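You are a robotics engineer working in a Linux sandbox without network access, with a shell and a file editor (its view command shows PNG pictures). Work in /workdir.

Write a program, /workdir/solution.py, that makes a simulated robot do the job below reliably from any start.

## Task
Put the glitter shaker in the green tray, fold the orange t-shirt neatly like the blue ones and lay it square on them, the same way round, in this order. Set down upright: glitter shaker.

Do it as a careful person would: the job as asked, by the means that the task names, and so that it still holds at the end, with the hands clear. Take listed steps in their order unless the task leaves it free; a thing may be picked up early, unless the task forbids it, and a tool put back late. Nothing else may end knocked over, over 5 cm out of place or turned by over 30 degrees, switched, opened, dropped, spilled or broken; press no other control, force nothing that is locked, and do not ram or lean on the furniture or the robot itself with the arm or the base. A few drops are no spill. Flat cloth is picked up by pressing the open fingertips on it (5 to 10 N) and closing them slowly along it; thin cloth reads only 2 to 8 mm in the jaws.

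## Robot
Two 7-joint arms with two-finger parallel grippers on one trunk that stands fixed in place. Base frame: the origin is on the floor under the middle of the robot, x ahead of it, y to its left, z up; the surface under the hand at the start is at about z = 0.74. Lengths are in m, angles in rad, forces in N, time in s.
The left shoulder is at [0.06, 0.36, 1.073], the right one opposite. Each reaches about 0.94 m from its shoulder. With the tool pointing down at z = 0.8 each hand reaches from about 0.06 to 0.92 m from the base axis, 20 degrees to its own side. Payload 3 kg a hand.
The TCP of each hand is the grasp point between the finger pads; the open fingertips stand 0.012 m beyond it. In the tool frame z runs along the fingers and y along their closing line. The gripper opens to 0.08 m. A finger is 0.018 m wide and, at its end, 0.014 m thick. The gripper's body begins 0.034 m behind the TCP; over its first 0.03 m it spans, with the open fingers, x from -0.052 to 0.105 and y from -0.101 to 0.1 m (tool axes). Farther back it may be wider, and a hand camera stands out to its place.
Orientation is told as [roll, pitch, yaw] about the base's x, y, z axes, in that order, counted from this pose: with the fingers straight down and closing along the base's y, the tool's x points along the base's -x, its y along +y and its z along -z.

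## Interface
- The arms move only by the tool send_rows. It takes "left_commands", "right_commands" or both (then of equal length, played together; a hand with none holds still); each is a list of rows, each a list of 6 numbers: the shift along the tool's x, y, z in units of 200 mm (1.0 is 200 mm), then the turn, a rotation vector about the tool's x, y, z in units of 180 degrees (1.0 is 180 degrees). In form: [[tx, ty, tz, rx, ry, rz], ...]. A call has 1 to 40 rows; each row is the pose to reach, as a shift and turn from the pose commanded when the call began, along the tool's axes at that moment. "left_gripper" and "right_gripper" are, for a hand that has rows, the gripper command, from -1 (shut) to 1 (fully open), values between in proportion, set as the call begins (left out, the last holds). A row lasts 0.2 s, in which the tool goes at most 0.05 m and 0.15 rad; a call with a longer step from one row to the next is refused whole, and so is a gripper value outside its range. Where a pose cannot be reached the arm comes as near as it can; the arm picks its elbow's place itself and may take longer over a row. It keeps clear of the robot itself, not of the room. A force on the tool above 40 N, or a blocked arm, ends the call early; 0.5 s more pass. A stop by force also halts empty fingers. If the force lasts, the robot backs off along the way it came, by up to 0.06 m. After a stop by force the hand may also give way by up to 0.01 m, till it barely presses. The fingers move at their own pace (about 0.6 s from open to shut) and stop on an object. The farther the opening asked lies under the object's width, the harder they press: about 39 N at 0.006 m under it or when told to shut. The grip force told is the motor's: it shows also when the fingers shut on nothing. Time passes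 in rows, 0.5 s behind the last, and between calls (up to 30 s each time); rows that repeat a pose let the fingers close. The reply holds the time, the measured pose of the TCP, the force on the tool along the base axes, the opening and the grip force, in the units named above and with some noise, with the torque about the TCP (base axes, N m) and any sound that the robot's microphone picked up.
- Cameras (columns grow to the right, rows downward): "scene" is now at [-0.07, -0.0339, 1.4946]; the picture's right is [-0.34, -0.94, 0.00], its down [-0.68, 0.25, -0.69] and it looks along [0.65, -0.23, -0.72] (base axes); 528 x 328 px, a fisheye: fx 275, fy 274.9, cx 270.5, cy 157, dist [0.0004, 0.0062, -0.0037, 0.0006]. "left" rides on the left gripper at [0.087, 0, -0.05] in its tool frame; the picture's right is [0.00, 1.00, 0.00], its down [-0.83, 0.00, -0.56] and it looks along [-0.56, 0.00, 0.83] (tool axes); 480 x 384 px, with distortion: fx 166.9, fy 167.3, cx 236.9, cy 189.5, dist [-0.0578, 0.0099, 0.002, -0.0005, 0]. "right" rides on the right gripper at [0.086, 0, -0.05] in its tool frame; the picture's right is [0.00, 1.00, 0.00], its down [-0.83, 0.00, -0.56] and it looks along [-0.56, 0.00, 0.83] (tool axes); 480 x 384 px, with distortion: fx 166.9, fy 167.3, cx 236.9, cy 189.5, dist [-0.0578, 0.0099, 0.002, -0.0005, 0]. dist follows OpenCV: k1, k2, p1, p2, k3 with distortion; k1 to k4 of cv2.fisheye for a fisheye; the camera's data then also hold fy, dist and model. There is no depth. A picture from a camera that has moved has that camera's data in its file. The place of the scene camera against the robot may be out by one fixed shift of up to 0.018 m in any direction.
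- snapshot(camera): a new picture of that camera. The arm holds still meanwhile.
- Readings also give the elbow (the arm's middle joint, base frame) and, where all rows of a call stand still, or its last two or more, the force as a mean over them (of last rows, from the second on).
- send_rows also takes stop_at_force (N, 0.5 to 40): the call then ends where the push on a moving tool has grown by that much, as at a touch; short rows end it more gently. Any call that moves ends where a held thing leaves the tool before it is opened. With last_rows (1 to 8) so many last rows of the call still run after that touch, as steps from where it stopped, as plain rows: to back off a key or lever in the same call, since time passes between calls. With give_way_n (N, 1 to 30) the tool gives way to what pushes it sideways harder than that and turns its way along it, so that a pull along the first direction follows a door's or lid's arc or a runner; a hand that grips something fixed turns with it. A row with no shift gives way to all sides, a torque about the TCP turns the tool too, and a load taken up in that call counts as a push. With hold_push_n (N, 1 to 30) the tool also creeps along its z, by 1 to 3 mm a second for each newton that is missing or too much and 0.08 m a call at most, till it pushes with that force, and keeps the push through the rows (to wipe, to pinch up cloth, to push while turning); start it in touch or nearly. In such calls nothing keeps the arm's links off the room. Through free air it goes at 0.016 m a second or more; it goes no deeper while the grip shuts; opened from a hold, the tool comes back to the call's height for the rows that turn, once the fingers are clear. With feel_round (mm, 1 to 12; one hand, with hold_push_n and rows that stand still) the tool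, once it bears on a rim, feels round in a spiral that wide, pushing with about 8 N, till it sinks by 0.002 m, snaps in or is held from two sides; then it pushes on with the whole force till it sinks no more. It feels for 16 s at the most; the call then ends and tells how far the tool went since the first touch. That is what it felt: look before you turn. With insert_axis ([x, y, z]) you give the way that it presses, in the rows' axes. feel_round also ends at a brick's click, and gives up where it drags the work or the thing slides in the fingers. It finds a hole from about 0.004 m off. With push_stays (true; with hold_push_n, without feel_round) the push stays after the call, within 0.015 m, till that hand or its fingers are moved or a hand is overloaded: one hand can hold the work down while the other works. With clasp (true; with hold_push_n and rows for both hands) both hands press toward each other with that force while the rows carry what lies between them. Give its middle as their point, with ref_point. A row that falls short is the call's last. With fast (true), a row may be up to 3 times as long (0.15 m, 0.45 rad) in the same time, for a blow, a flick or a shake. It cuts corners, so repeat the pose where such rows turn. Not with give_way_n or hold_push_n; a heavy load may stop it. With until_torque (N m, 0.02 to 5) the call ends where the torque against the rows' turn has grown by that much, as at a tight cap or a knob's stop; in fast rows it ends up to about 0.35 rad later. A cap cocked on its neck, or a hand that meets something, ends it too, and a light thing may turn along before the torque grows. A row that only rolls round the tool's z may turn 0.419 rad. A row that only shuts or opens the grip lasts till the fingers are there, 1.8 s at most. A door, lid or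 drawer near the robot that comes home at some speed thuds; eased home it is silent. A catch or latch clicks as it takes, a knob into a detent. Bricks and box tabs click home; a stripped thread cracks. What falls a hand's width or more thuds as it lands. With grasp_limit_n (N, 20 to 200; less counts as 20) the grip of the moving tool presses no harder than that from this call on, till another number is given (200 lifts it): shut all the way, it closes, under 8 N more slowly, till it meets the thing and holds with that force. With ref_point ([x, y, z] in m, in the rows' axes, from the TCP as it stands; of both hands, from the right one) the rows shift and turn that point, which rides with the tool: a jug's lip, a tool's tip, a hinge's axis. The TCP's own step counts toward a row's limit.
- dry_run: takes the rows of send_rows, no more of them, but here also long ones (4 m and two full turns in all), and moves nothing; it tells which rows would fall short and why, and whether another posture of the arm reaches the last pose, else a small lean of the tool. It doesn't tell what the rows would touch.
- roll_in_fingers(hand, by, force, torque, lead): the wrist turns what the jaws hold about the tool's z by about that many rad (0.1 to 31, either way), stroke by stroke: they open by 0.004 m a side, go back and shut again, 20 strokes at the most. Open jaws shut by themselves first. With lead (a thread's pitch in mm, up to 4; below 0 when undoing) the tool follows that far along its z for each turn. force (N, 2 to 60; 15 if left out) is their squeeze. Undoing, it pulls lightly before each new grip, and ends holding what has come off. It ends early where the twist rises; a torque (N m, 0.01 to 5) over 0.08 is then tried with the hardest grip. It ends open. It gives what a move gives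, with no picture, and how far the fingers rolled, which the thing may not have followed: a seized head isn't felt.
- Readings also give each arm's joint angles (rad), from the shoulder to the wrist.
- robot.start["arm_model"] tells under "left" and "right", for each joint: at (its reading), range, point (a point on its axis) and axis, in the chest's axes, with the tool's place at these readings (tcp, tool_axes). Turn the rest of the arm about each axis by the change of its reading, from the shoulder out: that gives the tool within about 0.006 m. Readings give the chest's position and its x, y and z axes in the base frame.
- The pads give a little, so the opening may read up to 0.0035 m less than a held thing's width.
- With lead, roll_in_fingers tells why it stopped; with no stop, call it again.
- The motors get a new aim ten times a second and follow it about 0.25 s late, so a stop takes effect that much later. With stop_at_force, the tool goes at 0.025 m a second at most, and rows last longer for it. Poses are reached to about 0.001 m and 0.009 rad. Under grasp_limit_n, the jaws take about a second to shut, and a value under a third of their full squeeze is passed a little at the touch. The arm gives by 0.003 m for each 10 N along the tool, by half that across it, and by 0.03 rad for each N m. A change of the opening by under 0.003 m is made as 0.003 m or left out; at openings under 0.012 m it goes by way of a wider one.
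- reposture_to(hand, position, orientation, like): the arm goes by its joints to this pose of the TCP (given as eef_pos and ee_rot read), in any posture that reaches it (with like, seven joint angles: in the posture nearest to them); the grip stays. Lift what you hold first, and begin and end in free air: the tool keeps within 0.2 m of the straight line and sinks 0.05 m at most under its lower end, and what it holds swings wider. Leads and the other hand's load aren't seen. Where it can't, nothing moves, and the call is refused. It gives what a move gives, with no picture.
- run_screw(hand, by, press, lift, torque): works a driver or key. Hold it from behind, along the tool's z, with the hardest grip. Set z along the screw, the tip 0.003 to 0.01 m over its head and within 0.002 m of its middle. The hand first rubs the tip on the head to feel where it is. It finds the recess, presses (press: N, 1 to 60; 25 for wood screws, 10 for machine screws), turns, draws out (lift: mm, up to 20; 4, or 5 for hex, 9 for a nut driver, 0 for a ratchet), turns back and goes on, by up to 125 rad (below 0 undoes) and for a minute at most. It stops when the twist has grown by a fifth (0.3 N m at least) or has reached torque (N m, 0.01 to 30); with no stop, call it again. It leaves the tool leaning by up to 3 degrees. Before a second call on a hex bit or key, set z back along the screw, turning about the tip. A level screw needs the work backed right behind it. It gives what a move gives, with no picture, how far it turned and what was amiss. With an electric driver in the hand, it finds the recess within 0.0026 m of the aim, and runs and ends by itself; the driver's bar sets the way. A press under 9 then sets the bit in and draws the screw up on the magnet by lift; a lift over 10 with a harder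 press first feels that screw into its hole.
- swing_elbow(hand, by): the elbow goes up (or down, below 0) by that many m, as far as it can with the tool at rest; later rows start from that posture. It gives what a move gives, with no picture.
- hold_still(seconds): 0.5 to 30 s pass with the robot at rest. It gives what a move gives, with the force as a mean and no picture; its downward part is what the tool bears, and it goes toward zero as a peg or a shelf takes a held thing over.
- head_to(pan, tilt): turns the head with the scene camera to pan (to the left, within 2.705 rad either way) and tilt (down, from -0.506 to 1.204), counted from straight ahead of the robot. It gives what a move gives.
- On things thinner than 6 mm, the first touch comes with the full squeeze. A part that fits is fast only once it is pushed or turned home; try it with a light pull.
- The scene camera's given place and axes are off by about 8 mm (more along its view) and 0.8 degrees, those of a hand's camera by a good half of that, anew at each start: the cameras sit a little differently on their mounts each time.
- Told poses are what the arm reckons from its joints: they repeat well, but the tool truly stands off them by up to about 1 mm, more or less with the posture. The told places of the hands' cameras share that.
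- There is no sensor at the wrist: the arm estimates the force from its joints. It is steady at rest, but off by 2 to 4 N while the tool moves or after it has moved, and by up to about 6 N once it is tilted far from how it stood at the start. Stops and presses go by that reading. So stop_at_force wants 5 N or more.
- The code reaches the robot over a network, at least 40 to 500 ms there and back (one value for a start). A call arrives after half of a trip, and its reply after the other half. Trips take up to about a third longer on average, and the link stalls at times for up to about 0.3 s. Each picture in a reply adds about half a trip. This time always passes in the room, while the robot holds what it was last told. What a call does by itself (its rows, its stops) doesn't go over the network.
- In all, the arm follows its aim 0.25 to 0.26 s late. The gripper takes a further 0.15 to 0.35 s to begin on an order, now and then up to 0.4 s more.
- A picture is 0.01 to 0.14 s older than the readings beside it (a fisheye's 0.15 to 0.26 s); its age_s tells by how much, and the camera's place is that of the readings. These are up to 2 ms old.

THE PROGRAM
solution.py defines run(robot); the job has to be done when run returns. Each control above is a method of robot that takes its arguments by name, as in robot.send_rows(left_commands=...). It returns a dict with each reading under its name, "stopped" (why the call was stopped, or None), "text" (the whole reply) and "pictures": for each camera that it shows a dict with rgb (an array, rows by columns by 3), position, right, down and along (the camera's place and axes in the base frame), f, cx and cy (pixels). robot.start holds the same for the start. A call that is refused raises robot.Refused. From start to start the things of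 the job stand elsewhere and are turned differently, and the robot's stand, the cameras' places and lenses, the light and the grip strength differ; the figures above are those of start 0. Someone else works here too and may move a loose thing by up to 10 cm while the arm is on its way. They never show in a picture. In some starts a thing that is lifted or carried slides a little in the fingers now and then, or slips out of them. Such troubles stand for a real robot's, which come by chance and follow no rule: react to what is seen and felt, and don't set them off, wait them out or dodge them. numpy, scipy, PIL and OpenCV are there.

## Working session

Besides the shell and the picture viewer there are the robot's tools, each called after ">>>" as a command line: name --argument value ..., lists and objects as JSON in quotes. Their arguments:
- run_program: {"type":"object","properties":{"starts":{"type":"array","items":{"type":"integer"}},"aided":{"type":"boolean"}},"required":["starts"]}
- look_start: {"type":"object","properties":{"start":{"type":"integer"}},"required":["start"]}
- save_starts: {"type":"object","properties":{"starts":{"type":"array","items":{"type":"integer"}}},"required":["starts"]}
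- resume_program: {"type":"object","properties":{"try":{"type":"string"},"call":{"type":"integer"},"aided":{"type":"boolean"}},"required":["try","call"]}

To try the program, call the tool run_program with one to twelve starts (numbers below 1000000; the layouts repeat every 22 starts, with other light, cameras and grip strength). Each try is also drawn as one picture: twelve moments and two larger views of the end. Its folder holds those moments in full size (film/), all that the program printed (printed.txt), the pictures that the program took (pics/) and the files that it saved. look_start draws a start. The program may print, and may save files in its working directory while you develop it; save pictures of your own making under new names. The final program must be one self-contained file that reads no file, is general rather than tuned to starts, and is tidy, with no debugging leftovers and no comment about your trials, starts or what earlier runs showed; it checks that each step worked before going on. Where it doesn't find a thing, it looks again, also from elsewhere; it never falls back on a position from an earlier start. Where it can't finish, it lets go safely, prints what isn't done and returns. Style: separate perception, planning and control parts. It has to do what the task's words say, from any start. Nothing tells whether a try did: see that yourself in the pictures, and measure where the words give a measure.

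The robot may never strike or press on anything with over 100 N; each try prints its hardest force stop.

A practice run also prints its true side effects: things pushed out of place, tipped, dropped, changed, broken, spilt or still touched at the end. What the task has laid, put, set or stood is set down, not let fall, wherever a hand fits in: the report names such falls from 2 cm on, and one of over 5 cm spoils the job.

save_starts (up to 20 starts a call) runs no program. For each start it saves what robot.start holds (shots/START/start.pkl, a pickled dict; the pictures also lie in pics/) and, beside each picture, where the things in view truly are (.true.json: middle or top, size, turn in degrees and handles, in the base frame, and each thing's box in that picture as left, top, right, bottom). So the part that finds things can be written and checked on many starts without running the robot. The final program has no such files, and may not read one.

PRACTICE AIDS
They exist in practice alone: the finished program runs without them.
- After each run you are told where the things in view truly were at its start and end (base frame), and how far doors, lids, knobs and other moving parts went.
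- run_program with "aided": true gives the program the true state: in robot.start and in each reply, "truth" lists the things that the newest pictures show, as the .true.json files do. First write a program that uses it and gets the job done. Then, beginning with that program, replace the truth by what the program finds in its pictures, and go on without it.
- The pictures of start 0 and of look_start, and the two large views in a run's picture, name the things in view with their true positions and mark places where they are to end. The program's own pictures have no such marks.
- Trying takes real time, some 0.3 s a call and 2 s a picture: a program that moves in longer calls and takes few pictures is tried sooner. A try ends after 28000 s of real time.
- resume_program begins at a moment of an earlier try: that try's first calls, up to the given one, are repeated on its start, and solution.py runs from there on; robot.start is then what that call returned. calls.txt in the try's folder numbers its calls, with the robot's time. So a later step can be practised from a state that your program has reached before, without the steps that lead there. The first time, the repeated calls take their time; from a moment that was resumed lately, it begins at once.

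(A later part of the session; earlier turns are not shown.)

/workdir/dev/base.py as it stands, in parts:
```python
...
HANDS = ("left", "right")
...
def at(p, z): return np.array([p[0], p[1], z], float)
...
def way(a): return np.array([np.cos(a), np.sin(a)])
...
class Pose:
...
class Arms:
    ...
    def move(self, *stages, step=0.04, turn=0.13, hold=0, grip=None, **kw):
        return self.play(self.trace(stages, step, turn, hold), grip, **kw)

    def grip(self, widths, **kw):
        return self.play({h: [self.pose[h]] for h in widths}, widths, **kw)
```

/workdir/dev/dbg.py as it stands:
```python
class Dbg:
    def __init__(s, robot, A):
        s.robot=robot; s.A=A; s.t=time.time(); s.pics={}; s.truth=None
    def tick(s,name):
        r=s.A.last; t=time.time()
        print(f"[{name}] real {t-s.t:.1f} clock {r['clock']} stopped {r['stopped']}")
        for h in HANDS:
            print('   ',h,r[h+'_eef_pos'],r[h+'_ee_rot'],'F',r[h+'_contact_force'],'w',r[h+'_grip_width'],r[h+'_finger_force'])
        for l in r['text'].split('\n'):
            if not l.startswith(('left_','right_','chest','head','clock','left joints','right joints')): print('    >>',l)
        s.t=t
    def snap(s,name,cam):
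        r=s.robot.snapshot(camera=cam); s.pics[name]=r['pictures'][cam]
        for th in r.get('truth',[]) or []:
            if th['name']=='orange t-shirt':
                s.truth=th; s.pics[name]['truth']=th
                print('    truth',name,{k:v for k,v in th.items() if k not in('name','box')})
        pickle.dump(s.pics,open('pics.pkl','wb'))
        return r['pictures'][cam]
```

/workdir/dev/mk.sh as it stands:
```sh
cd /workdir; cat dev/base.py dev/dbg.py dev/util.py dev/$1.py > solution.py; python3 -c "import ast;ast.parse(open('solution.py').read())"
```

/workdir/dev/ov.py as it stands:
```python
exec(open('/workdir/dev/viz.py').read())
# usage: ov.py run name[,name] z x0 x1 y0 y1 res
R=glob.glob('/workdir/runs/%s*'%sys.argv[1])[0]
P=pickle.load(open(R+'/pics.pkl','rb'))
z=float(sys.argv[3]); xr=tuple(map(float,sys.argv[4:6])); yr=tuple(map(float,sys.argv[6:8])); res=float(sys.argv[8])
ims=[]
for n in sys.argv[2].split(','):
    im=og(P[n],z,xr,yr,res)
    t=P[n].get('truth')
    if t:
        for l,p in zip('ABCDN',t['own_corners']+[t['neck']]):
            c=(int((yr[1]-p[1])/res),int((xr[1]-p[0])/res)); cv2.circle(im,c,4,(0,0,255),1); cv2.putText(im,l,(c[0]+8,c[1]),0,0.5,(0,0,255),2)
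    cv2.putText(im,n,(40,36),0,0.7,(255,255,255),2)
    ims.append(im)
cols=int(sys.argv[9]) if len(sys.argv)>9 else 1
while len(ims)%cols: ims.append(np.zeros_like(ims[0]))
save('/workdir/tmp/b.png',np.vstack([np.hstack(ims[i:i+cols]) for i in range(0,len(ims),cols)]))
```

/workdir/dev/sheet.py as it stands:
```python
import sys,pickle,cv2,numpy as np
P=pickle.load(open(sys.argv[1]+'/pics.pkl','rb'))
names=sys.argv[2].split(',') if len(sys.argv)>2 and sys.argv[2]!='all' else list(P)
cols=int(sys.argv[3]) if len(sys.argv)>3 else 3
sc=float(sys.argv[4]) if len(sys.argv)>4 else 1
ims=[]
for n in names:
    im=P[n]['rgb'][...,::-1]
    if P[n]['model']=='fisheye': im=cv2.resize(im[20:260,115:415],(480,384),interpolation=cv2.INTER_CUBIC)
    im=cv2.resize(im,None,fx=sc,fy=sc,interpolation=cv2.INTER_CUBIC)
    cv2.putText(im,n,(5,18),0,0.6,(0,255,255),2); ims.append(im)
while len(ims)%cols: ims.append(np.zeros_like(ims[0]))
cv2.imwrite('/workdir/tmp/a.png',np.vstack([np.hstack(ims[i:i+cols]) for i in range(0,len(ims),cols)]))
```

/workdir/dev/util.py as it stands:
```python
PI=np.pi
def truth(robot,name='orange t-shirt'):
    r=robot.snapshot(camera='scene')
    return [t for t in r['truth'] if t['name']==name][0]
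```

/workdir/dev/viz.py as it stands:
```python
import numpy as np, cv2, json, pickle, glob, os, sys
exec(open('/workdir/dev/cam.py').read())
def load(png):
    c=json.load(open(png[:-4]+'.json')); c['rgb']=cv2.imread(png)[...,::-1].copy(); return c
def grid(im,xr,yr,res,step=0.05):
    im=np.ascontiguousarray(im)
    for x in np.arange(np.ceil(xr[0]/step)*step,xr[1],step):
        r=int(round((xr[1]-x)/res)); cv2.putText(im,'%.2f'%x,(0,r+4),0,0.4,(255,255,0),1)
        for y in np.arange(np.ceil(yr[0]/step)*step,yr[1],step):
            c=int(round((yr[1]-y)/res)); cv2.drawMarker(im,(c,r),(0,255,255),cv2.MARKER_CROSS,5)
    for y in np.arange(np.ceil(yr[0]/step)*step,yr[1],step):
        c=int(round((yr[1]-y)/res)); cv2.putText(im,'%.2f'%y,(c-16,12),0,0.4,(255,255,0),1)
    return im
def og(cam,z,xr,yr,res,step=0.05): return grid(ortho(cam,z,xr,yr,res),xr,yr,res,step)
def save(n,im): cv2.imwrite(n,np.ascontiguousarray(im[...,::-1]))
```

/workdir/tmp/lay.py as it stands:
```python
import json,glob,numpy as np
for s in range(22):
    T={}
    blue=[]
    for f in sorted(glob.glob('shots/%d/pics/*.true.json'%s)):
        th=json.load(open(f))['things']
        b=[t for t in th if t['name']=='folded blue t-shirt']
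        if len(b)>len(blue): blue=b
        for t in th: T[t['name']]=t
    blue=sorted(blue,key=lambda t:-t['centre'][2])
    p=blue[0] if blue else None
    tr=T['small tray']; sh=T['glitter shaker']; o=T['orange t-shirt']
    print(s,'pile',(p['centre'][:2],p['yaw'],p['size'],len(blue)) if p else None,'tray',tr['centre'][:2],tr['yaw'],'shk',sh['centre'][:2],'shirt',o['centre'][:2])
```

```bash
cd /workdir; python3 dev/sheet.py runs/023_start0 l1,r1,s2,s3,s4,r5 3; grep -v truth runs/023_start0/printed.txt | cut -c1-200 | head -9;  tail -4 runs/023_start0/calls.txt | tr '\n' ';'
```

```text
[touch] real 9.1 clock 130.1 stopped None
    left [0.6528, 0.0709, 0.7566] [0.012, 0.0, -2.067] F [-1.7, 0.4, 6.0] w 0.0357 0.1
    right [0.5819, -0.0737, 0.7563] [-0.002, 0.0, 1.082] F [-0.9, -0.3, 6.9] w 0.0365 0.2
[shut] real 36.0 clock 135.6 stopped None
    left [0.6531, 0.0708, 0.7567] [0.011, -0.002, -2.067] F [-0.7, 0.6, 6.0] w 0.003 24.8
    right [0.5825, -0.0733, 0.7563] [0.0, 0.0, 1.082] F [0.4, -0.6, 8.6] w 0.0067 4.2
[drag] real 25.0 clock 138.8 stopped None
    left [0.497, 0.1496, 0.8485] [0.003, -0.003, -2.066] F [-0.8, -0.5, -0.5] w 0.0029 25.0
    right [0.4145, -0.0049, 0.8497] [0.0, 0.0, 1.082] F [1.1, -1.0, 0.6] w 0.0032 39.0
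71 151.4 s send_rows;72 158.6 s send_rows;73 158.7 s snapshot;74 158.8 s snapshot;
```

View /workdir/tmp/a.png

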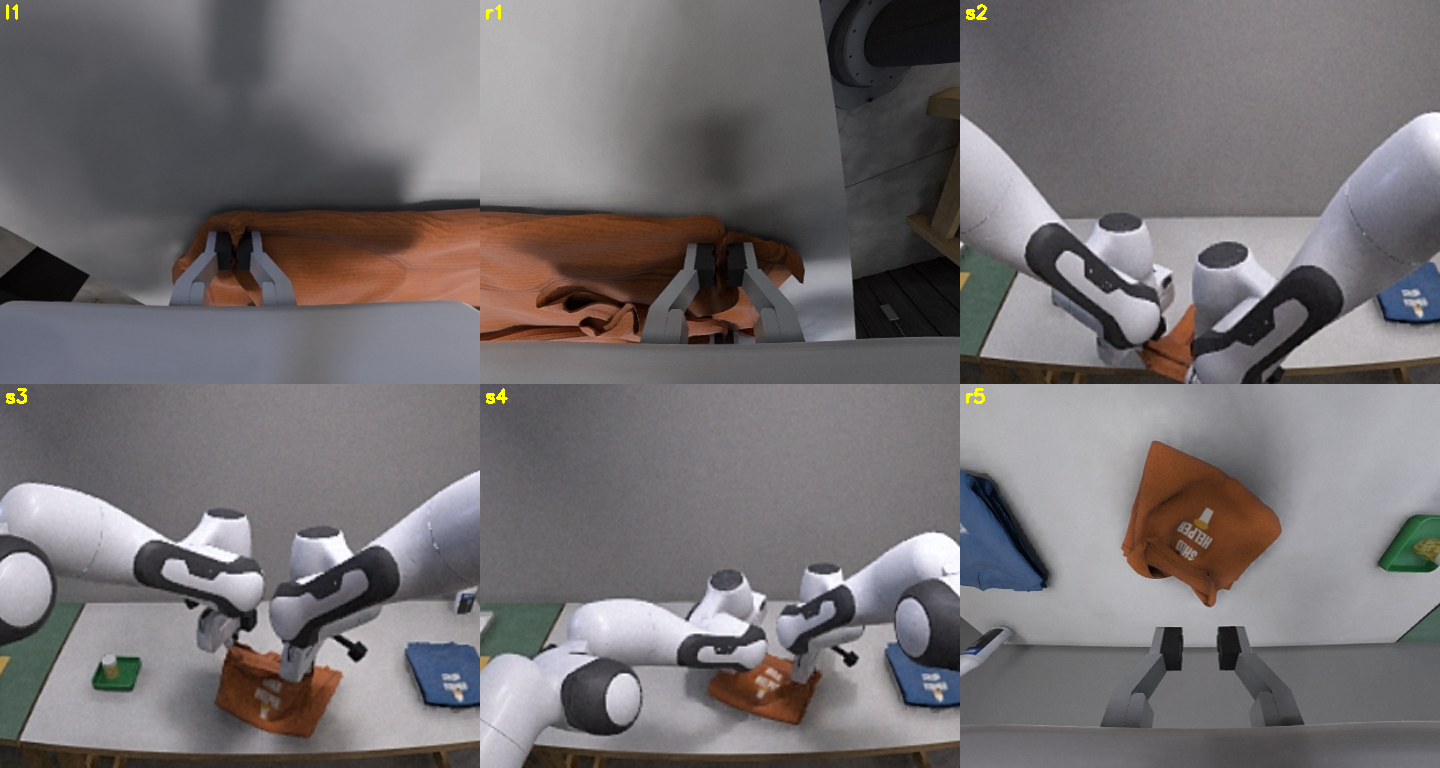

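```bash
cd /workdir; python3 dev/ov.py 023 r5 0.76 0.55 0.92 -0.62 0.12 0.0006 1
```

```text
(no output)
```

View /workdir/tmp/b.png

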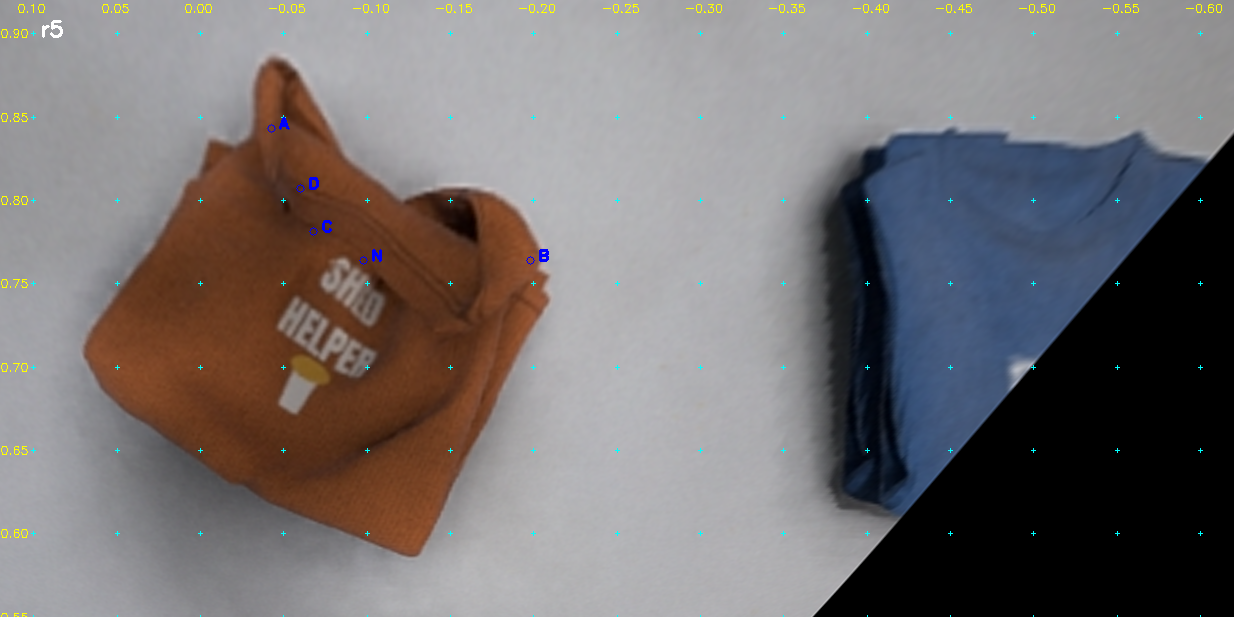

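```bash
cd /workdir; cat > dev/e19.py <<'E'
def run(robot):
    A = Arms(robot); D=Dbg(robot,A)
    a=np.radians(-28); e=way(a); n=way(a+PI/2)
    L=np.array([0.615,0.053]); R=np.array([0.553,-0.052]); Y=dict(left=a-PI/2,right=a+PI/2); c0=(L+R)/2; hs=np.linalg.norm(L-R)/2
    def two(d,z,**k):
        c=c0+e*d; return dict(left=Pose(at(c+n*hs,z),Y['left'],-n*0.3),right=Pose(at(c-n*hs,z),Y['right'],n*0.3),**k)
    A.move(dict(left=two(0,0.88)['left']),two(0,0.84),step=0.048,grip={'left':0.022,'right':0.022})
    if not A.move(two(0,0.754),step=0.02): return
    D.tick('touch')
    A.grip({'left':0,'right':0}); D.tick('shut')
    D.snap('l1','left')
    if not A.move(two(0.005,0.79),two(0.04,0.82),two(0.10,0.82),two(0.2,0.81),step=0.03): return
    D.tick('roll'); D.snap('s2','scene'); D.snap('l2','left')
    if not A.move(two(0.2,0.759),two(0.09,0.759),step=0.02): return
    D.tick('slide'); D.snap('l3','left')
    if not A.move(two(0.10,0.80),two(0.24,0.80),two(0.24,0.757),two(0.16,0.757),step=0.025): return
    D.tick('slide'); D.snap('l4','left')
    t=D.truth; h2=(np.array(t['own_corners'][0][:2])+np.array(t['own_corners'][1][:2]))/2; d=(h2-c0)@e; print('hem',d)
    A.move(two(0.17,0.80),two(d,0.79),two(d+0.01,0.772),step=0.025)
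    D.tick('fold'); D.snap('s4','scene')
    A.grip({'left':0.03,'right':0.03})
    A.move({h:Pose(A.pose[h].p+at(e*0.01,0.08),A.pose[h].yaw,A.pose[h].lean) for h in HANDS},
           dict(left=Pose([0.6,0.35,1.0],0)),dict(right=Pose([0.70,-0.07,0.98],0)),step=0.04); D.tick('look')
    D.snap('r5','right')
E
bash dev/mk.sh e19
```

```text
(no output)
```

>>> resume_program --try "022_start0" --call 58 --aided true

```text
start 0: the program ran to its end; ended at 139 s after 5 calls; force stops 0; side effects: hs tee is still touched; picture: runs/024_start0/film.png
truly, at the start (base frame, m): glitter shaker middle [0.706, -0.282, 0.766], turned 119.0 degrees; green tray top [0.74, 0.353, 0.744], turned -93.0 degrees; orange t-shirt middle [0.704, 0.06, 0.75], its own corners (two of the hem, then the upper outer ends) [[0.644, 0.157, 0.767], [0.622, 0.117, 0.742], [0.71, 0.245, 0.758], [0.664, -0.209, 0.741]], the middle of its top edge [0.67, -0.019, 0.772], 42% lying open; small tray middle [0.74, 0.353, 0.752], turned -93.0 degrees
truly, at the end (base frame, m): glitter shaker middle [0.746, 0.376, 0.77], turned 120.0 degrees; green tray top [0.741, 0.361, 0.744], turned -91.0 degrees; orange t-shirt middle [0.786, -0.094, 0.755], its own corners (two of the hem, then the upper outer ends) [[1.019, -0.123, 0.759], [0.94, -0.285, 0.751], [0.724, -0.014, 0.772], [0.706, -0.075, 0.758]], the middle of its top edge [0.728, -0.068, 0.789], 43% lying open; folded blue t-shirt middle [0.719, -0.49, 0.771], turned -92.0 degrees; folded blue t-shirt middle [0.728, -0.501, 0.75], turned -95.0 degrees; small tray middle [0.741, 0.361, 0.752], turned -91.0 degrees
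[touch] real 10.7 clock 130.2 stopped None
    left [0.6152, 0.0537, 0.7568] [0.007, -0.3, -2.07] F [-1.2, 1.5, 6.7] w 0.0219 0.3
    right [0.5567, -0.0533, 0.7576] [-0.002, -0.3, 1.086] F [-0.7, -0.1, 9.2] w 0.0224 0.2
[shut] real 28.7 clock 135.8 stopped None
    left [0.6148, 0.0534, 0.7567] [0.01, -0.295, -2.073] F [-1.7, 2.4, 6.2] w 0.0034 3.9
    right [0.5572, -0.0533, 0.7577] [-0.005, -0.298, 1.086] F [1.1, -0.7, 9.1] w 0.0019 39.4
    truth l1 {'centre': [0.762, -0.081, 0.748], 'corners': [[0.643, 0.097, 0.755], [0.536, -0.038, 0.741], [0.941, -0.302, 0.748], [1.032, -0.122, 0.743]], 'top_z': 0.772, 'own_corners': [[1.02, -0.124, 0.761], [0.939, -0.286, 0.751], [0.682, 0.007, 0.76], [0.652, -0.049, 0.765]], 'lies_open': 0.57, 'neck': [0.578, 0.012, 0.743]}
CUT None ['left hand out of reach, approached as far as the arm can: row 10 (row 10: the arm is stretched; short by 0.005 m and 0.0 rad)']
```

```bash
cd /workdir; python3 dev/sheet.py runs/024_start0 all 3; grep -v truth runs/024_start0/printed.txt | cut -c1-150 | head -16;  tail -4 runs/024_start0/calls.txt | tr '\n' ';'
```

```text
[touch] real 10.7 clock 130.2 stopped None
    left [0.6152, 0.0537, 0.7568] [0.007, -0.3, -2.07] F [-1.2, 1.5, 6.7] w 0.0219 0.3
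    right [0.5567, -0.0533, 0.7576] [-0.002, -0.3, 1.086] F [-0.7, -0.1, 9.2] w 0.0224 0.2
[shut] real 28.7 clock 135.8 stopped None
    left [0.6148, 0.0534, 0.7567] [0.01, -0.295, -2.073] F [-1.7, 2.4, 6.2] w 0.0034 3.9
    right [0.5572, -0.0533, 0.7577] [-0.005, -0.298, 1.086] F [1.1, -0.7, 9.1] w 0.0019 39.4
CUT None ['left hand out of reach, approached as far as the arm can: row 10 (row 10: the arm is stretched; short by 0.005 m and 0.0 rad)']
60 130.2 s send_rows;61 135.8 s send_rows;62 135.8 s snapshot;63 138.8 s send_rows;
```

View /workdir/tmp/a.png

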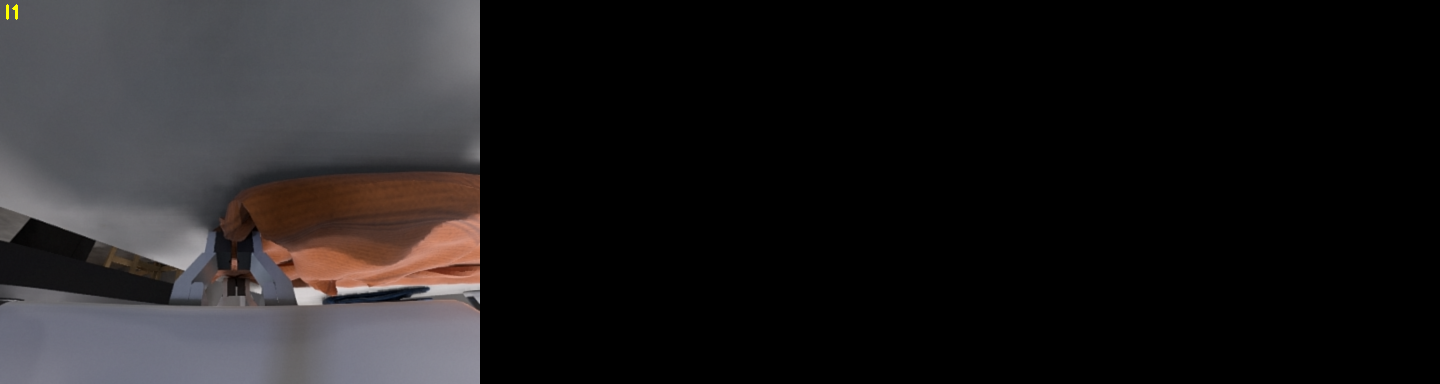

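```bash
cd /workdir; ls; ls dev runs; cat dev/base.py
```

```text
dev
pics
runs
shots
solution.py
start0
tmp
dev:
base.py
cam.py
dbg.py
e1.py
e10.py
e11.py
e12.py
e13.py
e14.py
e15.py
e16.py
e17.py
e18.py
e19.py
e2.py
e3.py
e4.py
e5.py
e6.py
e7.py
e8.py
e9.py
kin.py
mk.sh
ov.py
sheet.py
show.sh
util.py
viz.py

runs:
002_start1
004_start0
005_start0
006_start0
007_start0
008_start0
009_start0
010_start0
011_start0
012_start0
013_start0
014_start0
015_start0
016_start0
016_start1
016_start2
017_start0
018_start0
019_start0
020_start0
021_start0
022_start0
023_start0
024_start0
import numpy as np, cv2, pickle, time
from scipy.spatial.transform import Rotation as Rot

DOWN = np.diag([-1.0, 1.0, -1.0])
HANDS = ("left", "right")
SHOULDER = {"left": np.array([0.06, 0.36, 1.073]), "right": np.array([0.06, -0.36, 1.073])}
REACH = 0.705

def at(p, z): return np.array([p[0], p[1], z], float)
def unit(v): v = np.asarray(v, float); return v / np.linalg.norm(v)
def way(a): return np.array([np.cos(a), np.sin(a)])
def bearing(v): return float(np.arctan2(v[1], v[0]))
def wrap(a): return (a + np.pi) % (2 * np.pi) - np.pi

def attitude(yaw, lean=(0.0, 0.0)):
    """Fingers down, turned by yaw, then leant so that the tips point along the level vector lean (rad)."""
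    return (Rot.from_rotvec([lean[1], -lean[0], 0.0]) * Rot.from_rotvec([0.0, 0.0, yaw])).as_matrix() @ DOWN

def stretch(hand, p, axis):
    d = p - 0.207 * axis - SHOULDER[hand]
    along = d @ axis
    return np.hypot(along, np.linalg.norm(d - along * axis) - 0.088)

def lean_for(hand, p, toward=None, most=1.2):
    toward = unit((p - SHOULDER[hand])[:2]) if toward is None else toward
    angles = np.arange(0.0, most, 0.005)
    need = np.array([stretch(hand, p, np.r_[toward * np.sin(a), -np.cos(a)]) for a in angles])
    return toward * angles[np.argmax(need <= max(REACH, need.min()))]

class Pose:
    def __init__(self, p, yaw, lean=None):
        self.p, self.yaw = np.array(p, float), float(yaw)
        self.lean = None if lean is None else np.array(lean, float)

class Arms:
    def __init__(self, robot):
        self.robot = robot
        self.last = robot.start
        self.pose = {}
        for h in HANDS:
            self.sync(h)

    def sync(self, h):
        Q = Rot.from_euler("xyz", self.last[h + "_ee_rot"]).as_matrix() @ DOWN
        z = Q[:, 2]
        s = np.hypot(z[0], z[1])
        lean = z[:2] / max(s, 1e-9) * np.arctan2(s, -z[2])
        level = Rot.from_rotvec([-lean[1], lean[0], 0.0]).as_matrix() @ Q
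        mid = self.pose[h].yaw if h in self.pose else (-1.2 if h == "left" else 1.2)
        yaw = mid + wrap(bearing(-level[:, 0]) - mid)
        self.pose[h] = Pose(self.last[h + "_eef_pos"], yaw, lean)

    def rows(self, h, poses):
        p0, Q0 = self.pose[h].p, attitude(self.pose[h].yaw, self.pose[h].lean)
        return [[float(v) for v in np.r_[Q0.T @ (q.p - p0) / 0.2,
                 Rot.from_matrix(Q0.T @ attitude(q.yaw, q.lean)).as_rotvec() / np.pi]] for q in poses]

    def play(self, paths, grip=None, **kw):
        n = len(next(iter(paths.values())))
        for i in range(0, n, 40):
            args = dict(kw)
            for h, path in paths.items():
                args[h + "_commands"] = self.rows(h, path[i:i + 40])
                if grip and h in grip:
                    args[h + "_gripper"] = float(np.clip(grip[h] / 0.04 - 1, -1, 1))
            self.last = self.robot.send_rows(**args)
            short = "approached as far" in self.last["text"]
            if short or self.last["stopped"]:
                print("CUT", self.last["stopped"], [l for l in self.last["text"].split("\n") if "approached" in l])
                for h in paths:
                    self.sync(h)
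                return False
            for h, path in paths.items():
                self.pose[h] = path[i:i + 40][-1]
                if "hold_push_n" in kw:
                    self.sync(h)
        return True

    def trace(self, stages, step=0.04, turn=0.13, hold=0):
        hands = [h for h in HANDS if any(h in s for s in stages)]
        now = {h: self.pose[h] for h in hands}
        paths = {h: [] for h in hands}
        for stage in stages:
            goal = {h: stage.get(h, now[h]) for h in hands}
            goal = {h: Pose(g.p, g.yaw, lean_for(h, g.p) if g.lean is None else g.lean) for h, g in goal.items()}
            n = 1
            for h in hands:
                a, b = now[h], goal[h]
                n = max(n, np.linalg.norm(b.p - a.p) / stage.get("step", step),
                        np.hypot(b.yaw - a.yaw, np.linalg.norm(b.lean - a.lean)) / turn)
            n = int(np.ceil(n))
            for h in hands:
                a, b = now[h], goal[h]
                paths[h] += [Pose(a.p + (b.p - a.p) * s, a.yaw + (b.yaw - a.yaw) * s, a.lean + (b.lean - a.lean) * s)
                             for s in np.arange(1, n + 1) / n] + [b] * stage.get("hold", 0)
            now = goal
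        return {h: p + [p[-1]] * hold for h, p in paths.items()}

    def move(self, *stages, step=0.04, turn=0.13, hold=0, grip=None, **kw):
        return self.play(self.trace(stages, step, turn, hold), grip, **kw)

    def grip(self, widths, **kw):
        return self.play({h: [self.pose[h]] for h in widths}, widths, **kw)
```

```bash
cd /workdir; cat dev/dbg.py dev/util.py; cat dev/mk.sh; cat dev/e19.py; cat dev/e18.py
```

```text
class Dbg:
    def __init__(s, robot, A):
        s.robot=robot; s.A=A; s.t=time.time(); s.pics={}; s.truth=None
    def tick(s,name):
        r=s.A.last; t=time.time()
        print(f"[{name}] real {t-s.t:.1f} clock {r['clock']} stopped {r['stopped']}")
        for h in HANDS:
            print('   ',h,r[h+'_eef_pos'],r[h+'_ee_rot'],'F',r[h+'_contact_force'],'w',r[h+'_grip_width'],r[h+'_finger_force'])
        for l in r['text'].split('\n'):
            if not l.startswith(('left_','right_','chest','head','clock','left joints','right joints')): print('    >>',l)
        s.t=t
    def snap(s,name,cam):
        r=s.robot.snapshot(camera=cam); s.pics[name]=r['pictures'][cam]
        for th in r.get('truth',[]) or []:
            if th['name']=='orange t-shirt':
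                s.truth=th; s.pics[name]['truth']=th
                print('    truth',name,{k:v for k,v in th.items() if k not in('name','box')})
        pickle.dump(s.pics,open('pics.pkl','wb'))
        return r['pictures'][cam]
PI=np.pi
def truth(robot,name='orange t-shirt'):
    r=robot.snapshot(camera='scene')
    return [t for t in r['truth'] if t['name']==name][0]
cd /workdir; cat dev/base.py dev/dbg.py dev/util.py dev/$1.py > solution.py; python3 -c "import ast;ast.parse(open('solution.py').read())"
def run(robot):
    A = Arms(robot); D=Dbg(robot,A)
    a=np.radians(-28); e=way(a); n=way(a+PI/2)
    L=np.array([0.615,0.053]); R=np.array([0.553,-0.052]); Y=dict(left=a-PI/2,right=a+PI/2); c0=(L+R)/2; hs=np.linalg.norm(L-R)/2
    def two(d,z,**k):
        c=c0+e*d; return dict(left=Pose(at(c+n*hs,z),Y['left'],-n*0.3),right=Pose(at(c-n*hs,z),Y['right'],n*0.3),**k)
    A.move(dict(left=two(0,0.88)['left']),two(0,0.84),step=0.048,grip={'left':0.022,'right':0.022})
    if not A.move(two(0,0.754),step=0.02): return
    D.tick('touch')
    A.grip({'left':0,'right':0}); D.tick('shut')
    D.snap('l1','left')
    if not A.move(two(0.005,0.79),two(0.04,0.82),two(0.10,0.82),two(0.2,0.81),step=0.03): return
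    D.tick('roll'); D.snap('s2','scene'); D.snap('l2','left')
    if not A.move(two(0.2,0.759),two(0.09,0.759),step=0.02): return
    D.tick('slide'); D.snap('l3','left')
    if not A.move(two(0.10,0.80),two(0.24,0.80),two(0.24,0.757),two(0.16,0.757),step=0.025): return
    D.tick('slide'); D.snap('l4','left')
    t=D.truth; h2=(np.array(t['own_corners'][0][:2])+np.array(t['own_corners'][1][:2]))/2; d=(h2-c0)@e; print('hem',d)
    A.move(two(0.17,0.80),two(d,0.79),two(d+0.01,0.772),step=0.025)
    D.tick('fold'); D.snap('s4','scene')
    A.grip({'left':0.03,'right':0.03})
    A.move({h:Pose(A.pose[h].p+at(e*0.01,0.08),A.pose[h].yaw,A.pose[h].lean) for h in HANDS},
           dict(left=Pose([0.6,0.35,1.0],0)),dict(right=Pose([0.70,-0.07,0.98],0)),step=0.04); D.tick('look')
    D.snap('r5','right')
def run(robot):
    A = Arms(robot); D=Dbg(robot,A)
    a=np.radians(-28); e=way(a); n=way(a+PI/2)
    L=np.array([0.650,0.072]); R=np.array([0.581,-0.074]); Y=dict(left=a-PI/2,right=a+PI/2)
    def both(l,r,z,**k): return dict(left=Pose(at(l,z),Y['left']),right=Pose(at(r,z),Y['right']),**k)
    A.move(dict(left=Pose(at(L,0.88),Y['left'])),both(L,R,0.84),step=0.048,grip={'left':0.036,'right':0.036})
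    if not A.move(both(L,R,0.753),step=0.02): return
    D.tick('touch')
    A.grip({'left':0,'right':0}); D.tick('shut')
    D.snap('l1','left'); D.snap('r1','right')
    hem=np.array([0.975,-0.205])-0.21*e; cr=hem-0.21*e; r=0.2
    def two(d,z,**k):
        c=cr+e*d; return both(c+n*0.087,c-n*0.087,z,**k)
    if not A.move(both(L-0.02*e,R-0.02*e,0.79),two(-0.17,0.85),step=0.03): return
    D.tick('drag'); D.snap('s2','scene')
    t=D.truth; h2=(np.array(t['own_corners'][0][:2])+np.array(t['own_corners'][1][:2]))/2; print('hem',hem,h2)
    cr=cr+e*((h2-hem)@e)
    if not A.move(*[two(-r*np.cos(s),0.757+r*np.sin(s)*0.85) for s in (0.9,1.3,1.7)],step=0.03): return
    D.snap('s3','scene'); D.snap('l3','left')
    if not A.move(*[two(-r*np.cos(s),0.757+r*np.sin(s)*0.85) for s in (2.1,2.5,2.8)],two(0.195,0.775),step=0.03): return
    D.tick('fold'); D.snap('s4','scene')
    A.grip({'left':0.02,'right':0.02})
    A.move({h:Pose(A.pose[h].p+at(e*0.025,0),A.pose[h].yaw) for h in HANDS},{h:Pose(A.pose[h].p+at(e*0.02,0.08),A.pose[h].yaw) for h in HANDS},
           dict(left=Pose([0.6,0.35,1.0],0)),dict(right=Pose([0.70,-0.07,0.98],0)),step=0.04); D.tick('look')
    D.snap('r5','right'); D.snap('s5','scene')
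```

View /workdir/start0/pics/000_scene.png

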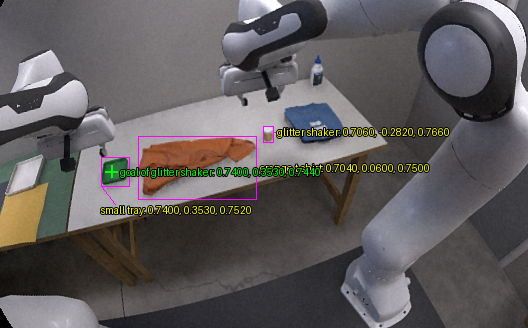

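```bash
cd /workdir; ls runs/024_start0 runs/024_start0/pics | head -40; cat dev/sheet.py dev/ov.py; python3 tmp/lay.py
```

```text
runs/024_start0:
calls.txt
film
film.png
pics
pics.pkl
printed.txt
solution.py

runs/024_start0/pics:
090_left.json
090_left.png
import sys,pickle,cv2,numpy as np
P=pickle.load(open(sys.argv[1]+'/pics.pkl','rb'))
names=sys.argv[2].split(',') if len(sys.argv)>2 and sys.argv[2]!='all' else list(P)
cols=int(sys.argv[3]) if len(sys.argv)>3 else 3
sc=float(sys.argv[4]) if len(sys.argv)>4 else 1
ims=[]
for n in names:
    im=P[n]['rgb'][...,::-1]
    if P[n]['model']=='fisheye': im=cv2.resize(im[20:260,115:415],(480,384),interpolation=cv2.INTER_CUBIC)
    im=cv2.resize(im,None,fx=sc,fy=sc,interpolation=cv2.INTER_CUBIC)
    cv2.putText(im,n,(5,18),0,0.6,(0,255,255),2); ims.append(im)
while len(ims)%cols: ims.append(np.zeros_like(ims[0]))
cv2.imwrite('/workdir/tmp/a.png',np.vstack([np.hstack(ims[i:i+cols]) for i in range(0,len(ims),cols)]))
exec(open('/workdir/dev/viz.py').read())
# usage: ov.py run name[,name] z x0 x1 y0 y1 res
R=glob.glob('/workdir/runs/%s*'%sys.argv[1])[0]
P=pickle.load(open(R+'/pics.pkl','rb'))
z=float(sys.argv[3]); xr=tuple(map(float,sys.argv[4:6])); yr=tuple(map(float,sys.argv[6:8])); res=float(sys.argv[8])
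ims=[]
for n in sys.argv[2].split(','):
    im=og(P[n],z,xr,yr,res)
    t=P[n].get('truth')
    if t:
        for l,p in zip('ABCDN',t['own_corners']+[t['neck']]):
            c=(int((yr[1]-p[1])/res),int((xr[1]-p[0])/res)); cv2.circle(im,c,4,(0,0,255),1); cv2.putText(im,l,(c[0]+8,c[1]),0,0.5,(0,0,255),2)
    cv2.putText(im,n,(40,36),0,0.7,(255,255,255),2)
    ims.append(im)
cols=int(sys.argv[9]) if len(sys.argv)>9 else 1
while len(ims)%cols: ims.append(np.zeros_like(ims[0]))
save('/workdir/tmp/b.png',np.vstack([np.hstack(ims[i:i+cols]) for i in range(0,len(ims),cols)]))
0 pile None tray [0.74, 0.353] -93.0 shk [0.706, -0.282] shirt [0.704, 0.06]
1 pile ([0.697, -0.363], -82.0, [0.215, 0.244, 0.021], 2) tray [0.696, 0.459] -90.0 shk [0.626, -0.147] shirt [0.681, 0.139]
2 pile ([0.715, -0.383], -82.0, [0.215, 0.244, 0.021], 2) tray [0.816, 0.404] -93.0 shk [0.601, -0.095] shirt [0.703, 0.163]
3 pile ([0.81, -0.46], -93.0, [0.215, 0.244, 0.021], 1) tray [0.706, 0.353] -100.0 shk [0.651, -0.239] shirt [0.744, 0.058]
4 pile ([0.77, -0.452], -61.0, [0.215, 0.244, 0.021], 2) tray [0.773, 0.347] -77.0 shk [0.614, -0.151] shirt [0.79, 0.103]
5 pile ([0.832, -0.44], -86.0, [0.215, 0.244, 0.021], 2) tray [0.716, 0.352] -115.0 shk [0.62, -0.21] shirt [0.713, 0.041]
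6 pile None tray [0.736, 0.392] -91.0 shk [0.662, -0.22] shirt [0.785, 0.103]
7 pile ([0.714, -0.446], -91.0, [0.215, 0.244, 0.021], 2) tray [0.749, 0.37] -69.0 shk [0.628, -0.2] shirt [0.815, 0.041]
8 pile ([0.677, -0.481], -78.0, [0.215, 0.244, 0.021], 2) tray [0.737, 0.363] -104.0 shk [0.596, -0.227] shirt [0.788, 0.057]
9 pile ([0.768, -0.55], -63.0, [0.215, 0.244, 0.021], 1) tray [0.691, 0.269] -60.0 shk [0.795, -0.336] shirt [0.772, -0.007]
10 pile None tray [0.616, 0.283] -90.0 shk [0.734, -0.351] shirt [0.725, -0.001]
11 pile ([0.676, -0.474], -82.0, [0.215, 0.244, 0.021], 2) tray [0.789, 0.354] -108.0 shk [0.636, -0.3] shirt [0.71, 0.067]
12 pile ([0.769, -0.462], -97.0, [0.215, 0.244, 0.021], 2) tray [0.719, 0.327] -82.0 shk [0.647, -0.236] shirt [0.766, 0.045]
13 pile ([0.748, -0.5], -102.0, [0.215, 0.244, 0.021], 2) tray [0.758, 0.342] -78.0 shk [0.63, -0.32] shirt [0.726, 0.051]
14 pile ([0.78, -0.501], -89.0, [0.215, 0.244, 0.021], 1) tray [0.68, 0.333] -52.0 shk [0.788, -0.342] shirt [0.808, 0.06]
15 pile None tray [0.793, 0.328] -62.0 shk [0.67, -0.227] shirt [0.76, 0.047]
16 pile None tray [0.792, 0.428] -126.0 shk [0.596, -0.2] shirt [0.759, 0.162]
17 pile ([0.757, -0.425], -104.0, [0.215, 0.244, 0.021], 2) tray [0.652, 0.351] -92.0 shk [0.695, -0.235] shirt [0.754, 0.089]
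18 pile ([0.684, -0.468], -96.0, [0.215, 0.244, 0.021], 2) tray [0.743, 0.315] -118.0 shk [0.729, -0.305] shirt [0.704, 0.048]
19 pile ([0.737, -0.477], -113.0, [0.215, 0.244, 0.021], 2) tray [0.773, 0.348] -77.0 shk [0.66, -0.283] shirt [0.781, 0.059]
20 pile None tray [0.761, 0.285] -55.0 shk [0.631, -0.247] shirt [0.688, 0.012]
21 pile ([0.786, -0.478], -91.0, [0.215, 0.244, 0.021], 2) tray [0.818, 0.237] -81.0 shk [0.656, -0.312] shirt [0.74, -0.038]
```

```bash
cd /workdir; cat runs/024_start0/printed.txt | cut -c1-260 | tail -20; cat runs/024_start0/calls.txt | cut -c1-140 | tail -12; python3 dev/sheet.py runs/023_start0 all 3; python3 - <<'E'
import pickle
for r in ['024_start0','023_start0','018_start0','013_start0','011_start0','007_start0']:
    print(r,list(pickle.load(open('/workdir/runs/'+r+'/pics.pkl','rb'))))
E
```

```text
[touch] real 10.7 clock 130.2 stopped None
    left [0.6152, 0.0537, 0.7568] [0.007, -0.3, -2.07] F [-1.2, 1.5, 6.7] w 0.0219 0.3
    right [0.5567, -0.0533, 0.7576] [-0.002, -0.3, 1.086] F [-0.7, -0.1, 9.2] w 0.0224 0.2
[shut] real 28.7 clock 135.8 stopped None
    left [0.6148, 0.0534, 0.7567] [0.01, -0.295, -2.073] F [-1.7, 2.4, 6.2] w 0.0034 3.9
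    right [0.5572, -0.0533, 0.7577] [-0.005, -0.298, 1.086] F [1.1, -0.7, 9.1] w 0.0019 39.4
    truth l1 {'centre': [0.762, -0.081, 0.748], 'corners': [[0.643, 0.097, 0.755], [0.536, -0.038, 0.741], [0.941, -0.302, 0.748], [1.032, -0.122, 0.743]], 'top_z': 0.772, 'own_corners': [[1.02, -0.124, 0.761], [0.939, -0.286, 0.751], [0.682, 0.007, 0.76], [0.
CUT None ['left hand out of reach, approached as far as the arm can: row 10 (row 10: the arm is stretched; short by 0.005 m and 0.0 rad)']
52 104.9 s send_rows
53 109.1 s send_rows
54 112.3 s send_rows
55 114.6 s send_rows
56 118.8 s send_rows
57 118.9 s snapshot
58 123.0 s send_rows
59 128.6 s send_rows
60 130.2 s send_rows
61 135.8 s send_rows
62 135.8 s snapshot
63 138.8 s send_rows
024_start0 ['l1']
023_start0 ['l1', 'r1', 's2', 's3', 'l3', 's4', 'r5', 's5']
018_start0 ['l1', 'r1', 'l5', 'r5']
013_start0 ['s3', 's4', 'l4', 'r4', 'l5', 'r5', 's5']
011_start0 ['s0', 'r1', 's1', 'r2', 'r3', 's3', 's4', 's5', 'l5', 'r5', 'l8', 's8']
007_start0 ['l0', 's4', 's5', 'l5', 's6', 'l6', 's7', 'l7', 'l8', 's8']
```

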